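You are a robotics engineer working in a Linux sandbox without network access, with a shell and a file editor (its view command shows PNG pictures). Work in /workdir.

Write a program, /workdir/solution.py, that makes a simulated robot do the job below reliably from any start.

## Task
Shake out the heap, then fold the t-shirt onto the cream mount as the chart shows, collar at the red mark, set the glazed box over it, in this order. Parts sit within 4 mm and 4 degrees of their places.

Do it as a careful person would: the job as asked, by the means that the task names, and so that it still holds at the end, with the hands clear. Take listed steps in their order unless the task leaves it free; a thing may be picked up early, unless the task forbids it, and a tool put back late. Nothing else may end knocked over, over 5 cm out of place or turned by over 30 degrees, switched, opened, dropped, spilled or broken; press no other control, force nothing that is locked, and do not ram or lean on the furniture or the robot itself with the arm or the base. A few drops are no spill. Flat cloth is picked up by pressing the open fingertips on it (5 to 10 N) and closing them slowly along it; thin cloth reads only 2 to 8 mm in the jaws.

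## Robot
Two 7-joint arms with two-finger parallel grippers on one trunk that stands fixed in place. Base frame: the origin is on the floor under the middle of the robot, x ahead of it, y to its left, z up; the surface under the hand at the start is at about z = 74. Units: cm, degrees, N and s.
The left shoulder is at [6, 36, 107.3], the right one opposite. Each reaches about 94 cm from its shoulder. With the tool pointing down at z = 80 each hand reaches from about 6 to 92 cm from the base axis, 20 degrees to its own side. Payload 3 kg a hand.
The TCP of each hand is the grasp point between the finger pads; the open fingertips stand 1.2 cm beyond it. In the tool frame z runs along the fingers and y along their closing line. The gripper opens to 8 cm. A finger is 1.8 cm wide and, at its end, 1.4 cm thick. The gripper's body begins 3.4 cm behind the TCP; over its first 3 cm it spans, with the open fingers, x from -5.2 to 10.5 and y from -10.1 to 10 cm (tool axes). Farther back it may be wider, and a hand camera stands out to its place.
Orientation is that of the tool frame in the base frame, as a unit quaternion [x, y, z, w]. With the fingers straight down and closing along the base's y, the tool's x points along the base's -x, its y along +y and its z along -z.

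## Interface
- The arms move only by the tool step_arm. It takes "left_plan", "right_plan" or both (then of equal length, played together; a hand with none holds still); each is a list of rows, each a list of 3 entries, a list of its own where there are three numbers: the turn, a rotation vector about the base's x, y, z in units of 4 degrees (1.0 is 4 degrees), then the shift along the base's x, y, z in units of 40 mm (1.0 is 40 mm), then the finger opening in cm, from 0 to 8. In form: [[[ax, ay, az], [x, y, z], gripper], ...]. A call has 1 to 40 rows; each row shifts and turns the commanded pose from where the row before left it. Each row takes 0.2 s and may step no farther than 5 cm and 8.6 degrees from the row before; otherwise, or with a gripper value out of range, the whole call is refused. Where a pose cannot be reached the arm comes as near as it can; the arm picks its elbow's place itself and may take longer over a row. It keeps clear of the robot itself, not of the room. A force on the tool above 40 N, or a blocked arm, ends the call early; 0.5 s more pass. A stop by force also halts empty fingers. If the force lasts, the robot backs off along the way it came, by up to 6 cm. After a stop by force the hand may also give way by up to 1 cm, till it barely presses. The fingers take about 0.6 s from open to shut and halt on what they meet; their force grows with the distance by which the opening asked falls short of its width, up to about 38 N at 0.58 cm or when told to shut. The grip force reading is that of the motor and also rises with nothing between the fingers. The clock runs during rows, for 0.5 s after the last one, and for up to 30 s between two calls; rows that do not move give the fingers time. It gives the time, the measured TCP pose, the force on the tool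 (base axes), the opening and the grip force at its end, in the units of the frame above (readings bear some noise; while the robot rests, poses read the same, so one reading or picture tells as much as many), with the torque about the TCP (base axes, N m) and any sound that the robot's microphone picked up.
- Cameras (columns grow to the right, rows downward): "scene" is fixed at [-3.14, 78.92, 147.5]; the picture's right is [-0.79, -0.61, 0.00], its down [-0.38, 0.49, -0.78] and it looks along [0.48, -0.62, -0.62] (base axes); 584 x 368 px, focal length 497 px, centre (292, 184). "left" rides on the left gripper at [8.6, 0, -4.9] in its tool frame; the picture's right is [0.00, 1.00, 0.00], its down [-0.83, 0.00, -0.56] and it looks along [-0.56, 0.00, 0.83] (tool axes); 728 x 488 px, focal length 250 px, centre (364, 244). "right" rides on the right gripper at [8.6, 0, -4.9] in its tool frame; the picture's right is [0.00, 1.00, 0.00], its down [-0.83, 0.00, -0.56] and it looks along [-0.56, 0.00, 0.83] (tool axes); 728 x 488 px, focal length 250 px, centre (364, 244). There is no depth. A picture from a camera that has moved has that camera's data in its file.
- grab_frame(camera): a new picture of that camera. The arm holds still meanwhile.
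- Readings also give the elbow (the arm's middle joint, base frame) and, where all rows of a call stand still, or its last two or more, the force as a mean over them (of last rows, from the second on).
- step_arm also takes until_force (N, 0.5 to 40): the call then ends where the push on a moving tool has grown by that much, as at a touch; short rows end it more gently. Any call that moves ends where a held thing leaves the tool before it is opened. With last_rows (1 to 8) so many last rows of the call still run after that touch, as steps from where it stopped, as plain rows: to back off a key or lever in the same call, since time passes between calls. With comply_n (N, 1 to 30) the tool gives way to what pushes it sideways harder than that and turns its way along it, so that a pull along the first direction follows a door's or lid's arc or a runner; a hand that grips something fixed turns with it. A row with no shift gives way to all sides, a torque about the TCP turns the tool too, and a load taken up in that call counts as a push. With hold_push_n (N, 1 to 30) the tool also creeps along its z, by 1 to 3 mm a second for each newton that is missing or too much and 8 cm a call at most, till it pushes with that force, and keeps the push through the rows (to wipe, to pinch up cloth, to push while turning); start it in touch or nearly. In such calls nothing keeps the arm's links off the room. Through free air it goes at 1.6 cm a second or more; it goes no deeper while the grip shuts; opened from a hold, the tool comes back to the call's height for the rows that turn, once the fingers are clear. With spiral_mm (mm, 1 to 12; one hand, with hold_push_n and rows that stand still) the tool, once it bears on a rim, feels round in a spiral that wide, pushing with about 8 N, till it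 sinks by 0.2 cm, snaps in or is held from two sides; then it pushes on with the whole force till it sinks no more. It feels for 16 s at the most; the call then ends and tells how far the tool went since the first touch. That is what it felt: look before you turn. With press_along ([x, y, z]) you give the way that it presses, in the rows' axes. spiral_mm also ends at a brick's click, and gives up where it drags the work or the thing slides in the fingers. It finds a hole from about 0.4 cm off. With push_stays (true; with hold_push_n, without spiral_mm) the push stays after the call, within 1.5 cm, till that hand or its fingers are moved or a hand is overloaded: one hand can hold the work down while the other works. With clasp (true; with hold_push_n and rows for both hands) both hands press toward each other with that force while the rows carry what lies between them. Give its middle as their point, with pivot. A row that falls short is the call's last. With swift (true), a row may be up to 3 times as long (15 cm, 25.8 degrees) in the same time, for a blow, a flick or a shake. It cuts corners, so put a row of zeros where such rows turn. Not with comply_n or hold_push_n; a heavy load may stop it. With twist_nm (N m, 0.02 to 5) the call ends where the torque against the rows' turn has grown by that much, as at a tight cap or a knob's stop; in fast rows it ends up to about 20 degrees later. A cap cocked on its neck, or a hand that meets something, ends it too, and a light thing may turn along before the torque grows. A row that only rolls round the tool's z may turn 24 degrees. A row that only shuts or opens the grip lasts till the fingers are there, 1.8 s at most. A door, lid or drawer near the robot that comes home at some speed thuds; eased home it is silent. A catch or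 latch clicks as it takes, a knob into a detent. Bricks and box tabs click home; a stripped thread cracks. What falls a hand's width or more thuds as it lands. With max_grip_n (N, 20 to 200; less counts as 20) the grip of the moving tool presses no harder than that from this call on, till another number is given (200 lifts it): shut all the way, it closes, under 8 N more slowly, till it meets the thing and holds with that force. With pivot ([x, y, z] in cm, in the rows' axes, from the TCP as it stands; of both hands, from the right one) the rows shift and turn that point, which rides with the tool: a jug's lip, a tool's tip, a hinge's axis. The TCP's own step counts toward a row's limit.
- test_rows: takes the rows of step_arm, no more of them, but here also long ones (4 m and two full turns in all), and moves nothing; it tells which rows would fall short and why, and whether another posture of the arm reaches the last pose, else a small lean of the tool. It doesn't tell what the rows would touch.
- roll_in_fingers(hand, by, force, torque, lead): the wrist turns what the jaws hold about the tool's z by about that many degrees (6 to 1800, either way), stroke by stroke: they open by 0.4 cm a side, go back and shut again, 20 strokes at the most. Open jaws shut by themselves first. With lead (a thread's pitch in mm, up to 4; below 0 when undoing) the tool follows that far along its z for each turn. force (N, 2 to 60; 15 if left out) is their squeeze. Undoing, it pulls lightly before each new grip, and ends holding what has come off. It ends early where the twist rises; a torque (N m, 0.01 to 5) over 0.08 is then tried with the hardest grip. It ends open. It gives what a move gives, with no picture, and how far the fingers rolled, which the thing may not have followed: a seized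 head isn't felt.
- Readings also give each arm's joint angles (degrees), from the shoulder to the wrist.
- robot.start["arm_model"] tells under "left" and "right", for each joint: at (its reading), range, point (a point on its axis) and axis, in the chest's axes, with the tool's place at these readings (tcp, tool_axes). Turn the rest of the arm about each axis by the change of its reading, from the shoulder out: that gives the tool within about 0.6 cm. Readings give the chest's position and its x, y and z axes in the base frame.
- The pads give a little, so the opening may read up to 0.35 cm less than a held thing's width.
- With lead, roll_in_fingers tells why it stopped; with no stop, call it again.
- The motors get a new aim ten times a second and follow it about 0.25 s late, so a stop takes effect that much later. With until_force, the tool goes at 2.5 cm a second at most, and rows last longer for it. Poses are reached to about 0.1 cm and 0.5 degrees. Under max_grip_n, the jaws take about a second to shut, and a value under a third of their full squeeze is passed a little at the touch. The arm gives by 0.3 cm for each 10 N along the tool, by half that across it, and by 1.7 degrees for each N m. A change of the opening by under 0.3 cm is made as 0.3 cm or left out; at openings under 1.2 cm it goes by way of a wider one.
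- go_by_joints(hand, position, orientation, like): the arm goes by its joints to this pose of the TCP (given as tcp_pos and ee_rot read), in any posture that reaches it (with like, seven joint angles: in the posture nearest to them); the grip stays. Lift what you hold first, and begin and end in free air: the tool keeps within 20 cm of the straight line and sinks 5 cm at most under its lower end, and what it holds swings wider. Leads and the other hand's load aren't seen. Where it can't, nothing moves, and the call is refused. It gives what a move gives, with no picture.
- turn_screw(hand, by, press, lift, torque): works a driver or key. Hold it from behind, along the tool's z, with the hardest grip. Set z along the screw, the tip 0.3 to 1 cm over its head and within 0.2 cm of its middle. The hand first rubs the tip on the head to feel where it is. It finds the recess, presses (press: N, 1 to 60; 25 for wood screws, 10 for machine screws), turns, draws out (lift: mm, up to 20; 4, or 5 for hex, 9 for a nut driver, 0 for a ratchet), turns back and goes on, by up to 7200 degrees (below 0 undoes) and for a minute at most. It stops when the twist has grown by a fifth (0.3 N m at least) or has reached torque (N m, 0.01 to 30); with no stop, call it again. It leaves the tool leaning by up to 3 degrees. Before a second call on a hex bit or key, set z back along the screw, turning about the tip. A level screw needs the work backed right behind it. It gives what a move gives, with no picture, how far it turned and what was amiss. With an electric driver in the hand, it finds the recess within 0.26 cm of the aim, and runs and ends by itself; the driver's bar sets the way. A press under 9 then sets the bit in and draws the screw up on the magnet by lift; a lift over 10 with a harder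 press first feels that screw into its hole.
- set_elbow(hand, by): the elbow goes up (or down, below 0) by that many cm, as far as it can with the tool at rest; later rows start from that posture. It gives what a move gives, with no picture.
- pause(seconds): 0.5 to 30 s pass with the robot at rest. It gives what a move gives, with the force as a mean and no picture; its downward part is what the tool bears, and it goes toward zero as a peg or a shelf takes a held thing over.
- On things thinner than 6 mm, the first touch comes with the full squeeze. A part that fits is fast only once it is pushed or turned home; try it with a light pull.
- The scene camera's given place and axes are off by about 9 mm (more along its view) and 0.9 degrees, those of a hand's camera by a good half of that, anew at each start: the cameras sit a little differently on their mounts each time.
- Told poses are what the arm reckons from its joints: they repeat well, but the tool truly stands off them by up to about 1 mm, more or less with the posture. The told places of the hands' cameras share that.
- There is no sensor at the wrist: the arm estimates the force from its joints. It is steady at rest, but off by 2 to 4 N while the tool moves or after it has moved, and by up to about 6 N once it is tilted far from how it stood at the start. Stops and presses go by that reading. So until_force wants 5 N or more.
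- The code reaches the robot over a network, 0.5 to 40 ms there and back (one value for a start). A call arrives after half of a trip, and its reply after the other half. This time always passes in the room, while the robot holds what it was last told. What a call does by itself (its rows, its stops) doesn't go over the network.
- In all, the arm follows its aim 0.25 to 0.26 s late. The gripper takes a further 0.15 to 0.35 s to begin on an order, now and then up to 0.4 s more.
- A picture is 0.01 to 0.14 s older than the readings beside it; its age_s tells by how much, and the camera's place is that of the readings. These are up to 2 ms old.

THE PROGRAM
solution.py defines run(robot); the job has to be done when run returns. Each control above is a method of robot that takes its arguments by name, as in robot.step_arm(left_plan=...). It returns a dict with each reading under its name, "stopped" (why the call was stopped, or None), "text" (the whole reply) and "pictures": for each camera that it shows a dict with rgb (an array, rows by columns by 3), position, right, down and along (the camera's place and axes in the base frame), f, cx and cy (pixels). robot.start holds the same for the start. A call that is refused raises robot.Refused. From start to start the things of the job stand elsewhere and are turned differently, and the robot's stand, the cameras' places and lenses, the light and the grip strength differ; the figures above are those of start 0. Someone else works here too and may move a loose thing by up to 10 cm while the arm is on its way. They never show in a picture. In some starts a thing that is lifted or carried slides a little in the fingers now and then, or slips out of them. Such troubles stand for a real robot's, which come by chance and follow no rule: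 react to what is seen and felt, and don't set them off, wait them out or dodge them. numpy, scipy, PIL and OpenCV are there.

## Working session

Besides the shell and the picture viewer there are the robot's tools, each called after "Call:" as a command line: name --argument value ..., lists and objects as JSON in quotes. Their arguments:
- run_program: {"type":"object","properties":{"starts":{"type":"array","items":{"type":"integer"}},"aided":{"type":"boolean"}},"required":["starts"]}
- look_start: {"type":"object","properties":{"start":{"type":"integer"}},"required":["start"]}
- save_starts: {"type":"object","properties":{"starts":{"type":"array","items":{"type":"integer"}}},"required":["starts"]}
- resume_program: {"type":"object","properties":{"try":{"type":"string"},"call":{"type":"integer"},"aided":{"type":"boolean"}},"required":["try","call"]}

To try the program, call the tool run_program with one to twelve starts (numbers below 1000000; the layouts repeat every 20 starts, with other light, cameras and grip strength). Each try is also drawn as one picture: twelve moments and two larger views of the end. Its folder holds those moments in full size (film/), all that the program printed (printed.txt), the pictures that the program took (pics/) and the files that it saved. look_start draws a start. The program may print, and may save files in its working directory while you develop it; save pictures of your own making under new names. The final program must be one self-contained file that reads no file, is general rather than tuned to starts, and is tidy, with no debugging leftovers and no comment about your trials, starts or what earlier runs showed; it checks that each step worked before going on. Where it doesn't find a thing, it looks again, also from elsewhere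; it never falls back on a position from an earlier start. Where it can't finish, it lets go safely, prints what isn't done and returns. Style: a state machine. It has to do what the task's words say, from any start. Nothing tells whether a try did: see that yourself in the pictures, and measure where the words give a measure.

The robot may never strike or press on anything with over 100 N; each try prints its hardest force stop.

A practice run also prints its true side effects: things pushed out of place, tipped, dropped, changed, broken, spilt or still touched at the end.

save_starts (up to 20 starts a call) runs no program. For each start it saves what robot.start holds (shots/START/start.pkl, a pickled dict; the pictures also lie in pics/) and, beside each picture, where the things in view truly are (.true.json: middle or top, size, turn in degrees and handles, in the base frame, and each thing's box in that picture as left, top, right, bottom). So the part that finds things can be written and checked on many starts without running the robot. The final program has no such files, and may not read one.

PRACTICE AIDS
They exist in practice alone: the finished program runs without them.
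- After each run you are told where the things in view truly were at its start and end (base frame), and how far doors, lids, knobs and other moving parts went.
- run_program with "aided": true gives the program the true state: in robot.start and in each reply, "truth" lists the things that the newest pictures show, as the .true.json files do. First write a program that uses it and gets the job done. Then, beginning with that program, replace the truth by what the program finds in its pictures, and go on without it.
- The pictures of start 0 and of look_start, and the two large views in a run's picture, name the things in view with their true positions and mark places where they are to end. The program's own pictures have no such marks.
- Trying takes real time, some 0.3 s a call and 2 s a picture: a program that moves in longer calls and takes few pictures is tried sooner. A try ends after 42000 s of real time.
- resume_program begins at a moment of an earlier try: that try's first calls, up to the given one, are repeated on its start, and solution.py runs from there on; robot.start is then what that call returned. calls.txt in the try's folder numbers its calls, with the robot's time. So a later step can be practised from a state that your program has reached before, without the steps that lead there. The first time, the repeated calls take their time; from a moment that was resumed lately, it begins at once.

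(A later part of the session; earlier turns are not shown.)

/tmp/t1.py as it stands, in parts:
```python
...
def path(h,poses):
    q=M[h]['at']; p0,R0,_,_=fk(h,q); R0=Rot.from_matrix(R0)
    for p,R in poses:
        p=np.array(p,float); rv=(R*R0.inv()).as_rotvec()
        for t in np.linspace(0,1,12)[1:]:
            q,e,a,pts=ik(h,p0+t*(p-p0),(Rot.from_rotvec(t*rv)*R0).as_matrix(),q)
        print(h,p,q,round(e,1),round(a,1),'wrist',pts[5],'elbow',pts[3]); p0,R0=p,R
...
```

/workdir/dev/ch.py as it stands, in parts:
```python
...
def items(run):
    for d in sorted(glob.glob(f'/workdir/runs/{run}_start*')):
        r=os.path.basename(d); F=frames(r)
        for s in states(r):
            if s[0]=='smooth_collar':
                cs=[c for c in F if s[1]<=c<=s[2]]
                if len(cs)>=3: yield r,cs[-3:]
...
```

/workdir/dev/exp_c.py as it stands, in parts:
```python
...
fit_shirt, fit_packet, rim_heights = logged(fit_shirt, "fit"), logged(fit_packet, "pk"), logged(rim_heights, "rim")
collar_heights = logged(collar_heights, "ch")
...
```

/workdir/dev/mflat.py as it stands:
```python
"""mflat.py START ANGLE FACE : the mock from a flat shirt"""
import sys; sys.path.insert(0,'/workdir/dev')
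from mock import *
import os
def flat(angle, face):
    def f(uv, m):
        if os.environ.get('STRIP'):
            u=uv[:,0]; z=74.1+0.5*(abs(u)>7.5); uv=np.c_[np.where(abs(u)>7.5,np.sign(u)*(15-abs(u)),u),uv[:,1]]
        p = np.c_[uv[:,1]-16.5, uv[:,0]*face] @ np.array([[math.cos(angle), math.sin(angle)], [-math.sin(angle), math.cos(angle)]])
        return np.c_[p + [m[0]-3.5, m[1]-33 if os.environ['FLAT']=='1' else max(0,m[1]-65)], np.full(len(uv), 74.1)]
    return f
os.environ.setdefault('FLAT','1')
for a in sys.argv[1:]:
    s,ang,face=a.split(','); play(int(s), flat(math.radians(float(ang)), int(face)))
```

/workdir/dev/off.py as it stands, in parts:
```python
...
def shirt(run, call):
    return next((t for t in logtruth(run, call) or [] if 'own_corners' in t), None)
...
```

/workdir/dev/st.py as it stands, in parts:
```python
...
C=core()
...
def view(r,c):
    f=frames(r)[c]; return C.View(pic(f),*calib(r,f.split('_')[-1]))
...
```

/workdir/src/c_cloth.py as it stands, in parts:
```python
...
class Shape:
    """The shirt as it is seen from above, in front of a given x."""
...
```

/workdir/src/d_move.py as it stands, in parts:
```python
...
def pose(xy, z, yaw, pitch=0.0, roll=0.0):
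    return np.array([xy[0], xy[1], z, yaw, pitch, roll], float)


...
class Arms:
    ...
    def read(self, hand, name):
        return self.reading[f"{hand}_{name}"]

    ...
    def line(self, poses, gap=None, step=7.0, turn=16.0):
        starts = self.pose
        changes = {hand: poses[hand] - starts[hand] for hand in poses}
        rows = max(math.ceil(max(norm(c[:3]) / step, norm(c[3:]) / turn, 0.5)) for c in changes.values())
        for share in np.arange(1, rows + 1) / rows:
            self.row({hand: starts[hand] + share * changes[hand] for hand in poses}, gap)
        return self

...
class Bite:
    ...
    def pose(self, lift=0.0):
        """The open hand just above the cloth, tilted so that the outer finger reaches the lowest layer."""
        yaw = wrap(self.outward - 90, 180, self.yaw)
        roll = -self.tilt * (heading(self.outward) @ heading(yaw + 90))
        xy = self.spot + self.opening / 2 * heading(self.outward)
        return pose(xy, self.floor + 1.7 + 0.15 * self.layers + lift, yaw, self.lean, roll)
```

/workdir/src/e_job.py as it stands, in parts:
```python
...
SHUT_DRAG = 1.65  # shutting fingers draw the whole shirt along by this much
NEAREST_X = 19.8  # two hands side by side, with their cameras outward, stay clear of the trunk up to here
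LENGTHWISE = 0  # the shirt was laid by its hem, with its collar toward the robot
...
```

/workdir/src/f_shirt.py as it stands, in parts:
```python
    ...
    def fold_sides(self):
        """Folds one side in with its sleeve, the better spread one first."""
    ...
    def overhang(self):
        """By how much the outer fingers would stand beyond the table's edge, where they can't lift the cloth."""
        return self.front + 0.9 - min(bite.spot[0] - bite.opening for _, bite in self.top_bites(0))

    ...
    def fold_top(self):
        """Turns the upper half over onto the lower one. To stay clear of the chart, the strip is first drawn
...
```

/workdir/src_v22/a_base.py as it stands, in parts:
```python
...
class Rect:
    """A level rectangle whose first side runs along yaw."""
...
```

```bash
cd /workdir; cat dev/st.py dev/ch.py; sed -n '/def core/,/^def /p' dev/off.py; grep -a "^21[2-5] " runs/022_start807/log.txt | cut -c1-400
```

```text
import sys; sys.path.insert(0,'/workdir/dev')
from off import *
from functools import lru_cache
C=core()
@lru_cache(None)
def calib(r,hand):
    F=frames(r); sv=[s for s in states(r) if s[0]=='survey' and not s[3]][0]
    cs=[c for c in F if sv[1]<=c<=sv[2] and hand in F[c]][-4:]
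    finder=C.find_box if hand=='right' else C.find_mount
    views=[C.View(pic(F[c]),np.zeros(6)) for c in cs]
    rect=finder(views[0])
    fix,rect=next(filter(None,(C.fit_camera(views,rect,finder,a) for a in (0,1.3,-1.3))),None)
    return fix,C.colour_gains(views,rect)
def view(r,c):
    f=frames(r)[c]; return C.View(pic(f),*calib(r,f.split('_')[-1]))
def heights(views,centre,floor,W=22,cell=0.12,sig=0.7):
    P=np.asarray(centre)+W/2-np.moveaxis(np.indices((int(W/cell),)*2),0,-1)*cell
    zs=np.arange(0,7.1,0.25); S=[]
    blur=lambda a,s: cv2.GaussianBlur(a,(0,0),s/cell)
    for z in zs:
        a,b=[np.log(v.sample(C.at(P,floor+z))[0][...,:2].sum(-1)) for v in views]
        a,b=a-blur(a,0.4),b-blur(b,0.4)
        S.append(blur(a*b,sig)/np.sqrt(blur(a*a,sig)*blur(b*b,sig)+1e-12))
    S=np.array(S); return zs[S.argmax(0)],S.max(0),views[0].sample(C.at(P,floor+1.5))[0]
if __name__=='__main__':
    ims=[]
    for a in sys.argv[1:]:
        r,cs=a.split(':'); cs=list(map(int,cs.split(','))); t=shirt(r,cs[0]) or shirt(r,cs[1])
        h,q,col=heights([view(r,c) for c in cs],t['centre'][:2],75.5 if t['centre'][1]>45 else 74)
        ims+=[col.clip(0,255).astype(np.uint8),cv2.applyColorMap((h*36).astype(np.uint8),cv2.COLORMAP_JET)[...,::-1],np.repeat((q.clip(0,1)*255).astype(np.uint8)[...,None],3,-1)]
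    montage([cv2.resize(np.ascontiguousarray(i),None,fx=1.4,fy=1.4) for i in ims],6)
"""ch.py RUN: packets with relief at each collar check"""
import sys; sys.path.insert(0,'/workdir/dev')
from st import *
import pickle
def items(run):
    for d in sorted(glob.glob(f'/workdir/runs/{run}_start*')):
        r=os.path.basename(d); F=frames(r)
        for s in states(r):
            if s[0]=='smooth_collar':
                cs=[c for c in F if s[1]<=c<=s[2]]
                if len(cs)>=3: yield r,cs[-3:]
if __name__=='__main__':
    ims=[]; sel=sys.argv[2:]
    for r,cs in items(sys.argv[1]):
        if sel and r[-3:] not in sel: continue
        t=shirt(r,cs[0]); sh=C.Shape(view(r,cs[0]),75.5,t['centre'][0]+13); pk,_=C.fit_packet(sh,0)
        h,q,col=heights([view(r,c) for c in cs[:0:-1]],pk.centre,74,sig=0.6)
        col=np.ascontiguousarray((col*1.15).clip(0,255).astype(np.uint8)); cv2.putText(col,f'{r[-3:]} #{cs[2]} {t["top_z"]} n{t["neck"][2]}',(2,178),0,0.38,(255,255,255))
        ims+=[col,cv2.applyColorMap((h*36).astype(np.uint8),cv2.COLORMAP_JET)[...,::-1]]
    montage(ims,8)
def core():
    ns = {'__name__': 'core'}
    import types
    m = types.ModuleType('core'); sys.modules['core'] = m
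    exec(compile(''.join(open(f).read() for f in sorted(glob.glob('/workdir/src/*.py'))), 'core', 'exec'), m.__dict__)
    return m
def pic(path):
212 test left hand would fall short: row 16, 17, 18 (row 16: the arm would meet the robot's body; short by 1.1 cm and 0.0 degrees; another posture of the arm reaches the last pose)
213 test left hand would fall short: row 16, 17, 18 (row 16: the arm would meet the robot's body; short by 1.2 cm and 0.0 degrees; another posture of the arm reaches the last pose)
214 test left hand would fall short: row 17, 18 (row 17: the arm would meet the robot's body; short by 1.3 cm and 0.0 degrees; another posture of the arm reaches the last pose)
215 test left hand would fall short: row 17, 18, 19 (row 17: the arm would meet the robot's body; short by 1.7 cm and 0.0 degrees; another posture of the arm reaches the last pose)
```

```bash
cd /workdir; cat > /tmp/t2.py <<'EOF'
import sys; sys.path.insert(0,'/workdir/dev')
from st import *
import pickle, types
S=pickle.load(open('/workdir/shots/7/start.pkl','rb'))
for d in ('src_v22','src'):
    m=types.ModuleType('m'); sys.modules['m']=m
    exec(''.join(open(f).read() for f in sorted(glob.glob(f'/workdir/{d}/*.py'))), m.__dict__)
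    class R: start=S
    class J(m.Job):
        LAND,RISE,OPEN=3.3,1.0,2.0
        def see_shirt(self,h=0.4): return self.shape
        def choose(self,options,then=None):
            b=next(options); self.arms.line({h:x.pose() for h,x in b.items()}); n=len(self.arms.rows); then()
            P=np.array([[p['left'],p['right']] for p,g in self.arms.rows[n-1:]])
            print(d,'start',P[0,:,:2].round(1).tolist(),'min',P[:,:,0].min(0).round(1),'max',P[:,:,0].max(0).round(1))
            raise StopIteration
    j=J(R()); j.front,j.middle,j.far=23,0,56.25
    j.mount = m.Rect(np.array([44, 58.5]), 0, m.MOUNT_SIZE, m.MOUNT_TOP); j.box = m.Rect(np.array([71.2, -19.5]), 90, m.BOX_SIZE, 81)
    j.shape=m.Shape(view('022_start807',207),74.4,58.25); j.folds={1:7.5,-1:7.5}; j.nudges=2; print(j.fold_sides(), j.short, j.overhang())
    try: j.fold_top()
    except StopIteration: pass
EOF
python3 /tmp/t2.py
```

```text
<bound method Job.fold_top of <__main__.J object at 0x7fca71b0e510>> 1.9201546070885889 -0.2851068233294498
src_v22 start [[26.8, 4.8], [28.2, -7.8]] min [18.  19.5] max [51.4 50.8]
<bound method Job.fold_top of <__main__.J object at 0x7fca71878ad0>> 1.9201546070885889 -0.2851068233294498
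src start [[26.8, 4.8], [28.2, -7.8]] min [19.8 21.2] max [51.4 50.8]
```

```bash
cd /workdir; sed -i 's/NEAREST_X = 19.8/NEAREST_X = 20.3/' src/e_job.py; cp -r src src_v24; bash dev/mk.sh exp_c.py; cd dev; NEAT=1 FLAT=2 timeout 300 python3 mflat.py 4,180,1 2>&1 | head -12 | cut -c1-200; cd ..; python3 - <<'EOF'
import sys; sys.path.insert(0,'/workdir/dev')
from ch import *
for r,cs in items('022'):
    t=shirt(r,cs[0]); sh=C.Shape(view(r,cs[0]),75.5,t['centre'][0]+13); pk,_=C.fit_packet(sh,0)
    print(r[-3:],cs[2],'top %.1f neck %.1f'%(t['top_z']-74,t['neck'][2]-74),np.percentile(C.collar_heights([view(r,c) for c in cs[1:]],pk),[75,90]).round(1))
EOF
```

```text
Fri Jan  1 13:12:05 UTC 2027
t=35.8 w=2   fit0 #31 st0 56.9 0.0 y180 1.4 [0.1, 0.4, 0.0] [-18.6, 18.6]
t=36.7 w=2   fit0 #33 st0 56.9 0.0 y180 1.3 [0.1, 0.3, 0.0] [-18.8, 18.8]
      MOCK 43 right hits box [54.7  3.1 76.4]
t=59.0 w=3   fit1 #46 st0 57.8 2.9 y185 1.5 [0.4, 1.2, 0.3] [-7.1, 18.3]
g 0.5 0.5 t=81.1 w=4   fit2 #61 st0 58.0 0.7 y181 1.8 [0.4, 0.7, 0.3] [-7.2, 8.1]
t=82.0 w=4   fit0 #63 st0 58.0 0.8 y183 2.0 [1.3, 5.9, 1.7] [-7.8, 7.2]
sh sp sh sp sh sp sh sp sh sp sp lay_by_hem t=339.3 w=17   fit0 #180 st0 57.1 0.5 y180 1.5 [0.2, 0.4, 0.1] [-12.1, 14.5]
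sh sp sh sp sp sp sh sp sh sp sh sp sh sp sp sp sh sp sh sh sh sh sp sh sh sp sh Not done: the shirt is not folded onto the mount, and the box is not set over it.
== mock 4 sim 900 s, awake 335 s, real 46 s, calls 392 [71.05, -19.0, 77.56] -180.0 [44.  58.5 75. ]
644 146 top 4.6 neck 2.8 [2.4 3.4]
644 153 top 3.4 neck 0.6 [2.2 2.4]
644 315 top 3.4 neck 0.5 [3.  3.2]
644 322 top 3.3 neck 0.6 [2.6 2.8]
666 162 top 5.4 neck 3.5 [4.2 4.2]
666 169 top 3.6 neck 0.2 [2.6 2.8]
689 167 top 3.4 neck 0.2 [2.2 2.4]
711 205 top 3.7 neck 0.3 [3.  3.4]
711 212 top 3.3 neck 0.4 [2.6 2.8]
732 160 top 5.4 neck 3.0 [4.4 4.8]
732 167 top 3.9 neck 0.6 [3.  3.4]
732 174 top 3.8 neck 0.5 [3.  3.2]
732 181 top 3.8 neck 0.5 [2.8 3.4]
754 217 top 5.9 neck 5.1 [5.2 5.4]
754 224 top 4.0 neck 1.6 [2.6 2.8]
798 167 top 4.7 neck 0.7 [2.8 3.4]
830 186 top 5.4 neck 3.9 [5.  5.2]
830 193 top 5.1 neck 1.1 [3.  4.4]
830 200 top 5.1 neck 0.9 [3.  4.6]
830 207 top 5.4 neck 1.8 [3. 5.]
848 203 top 4.4 neck 0.4 [2.4 3.2]
848 210 top 3.8 neck 0.2 [2.4 2.8]
848 217 top 3.7 neck 0.2 [2.2 2.8]
848 224 top 3.7 neck 0.2 [2.6 3.2]
873 125 top 3.4 neck 0.2 [2.6 2.8]
```

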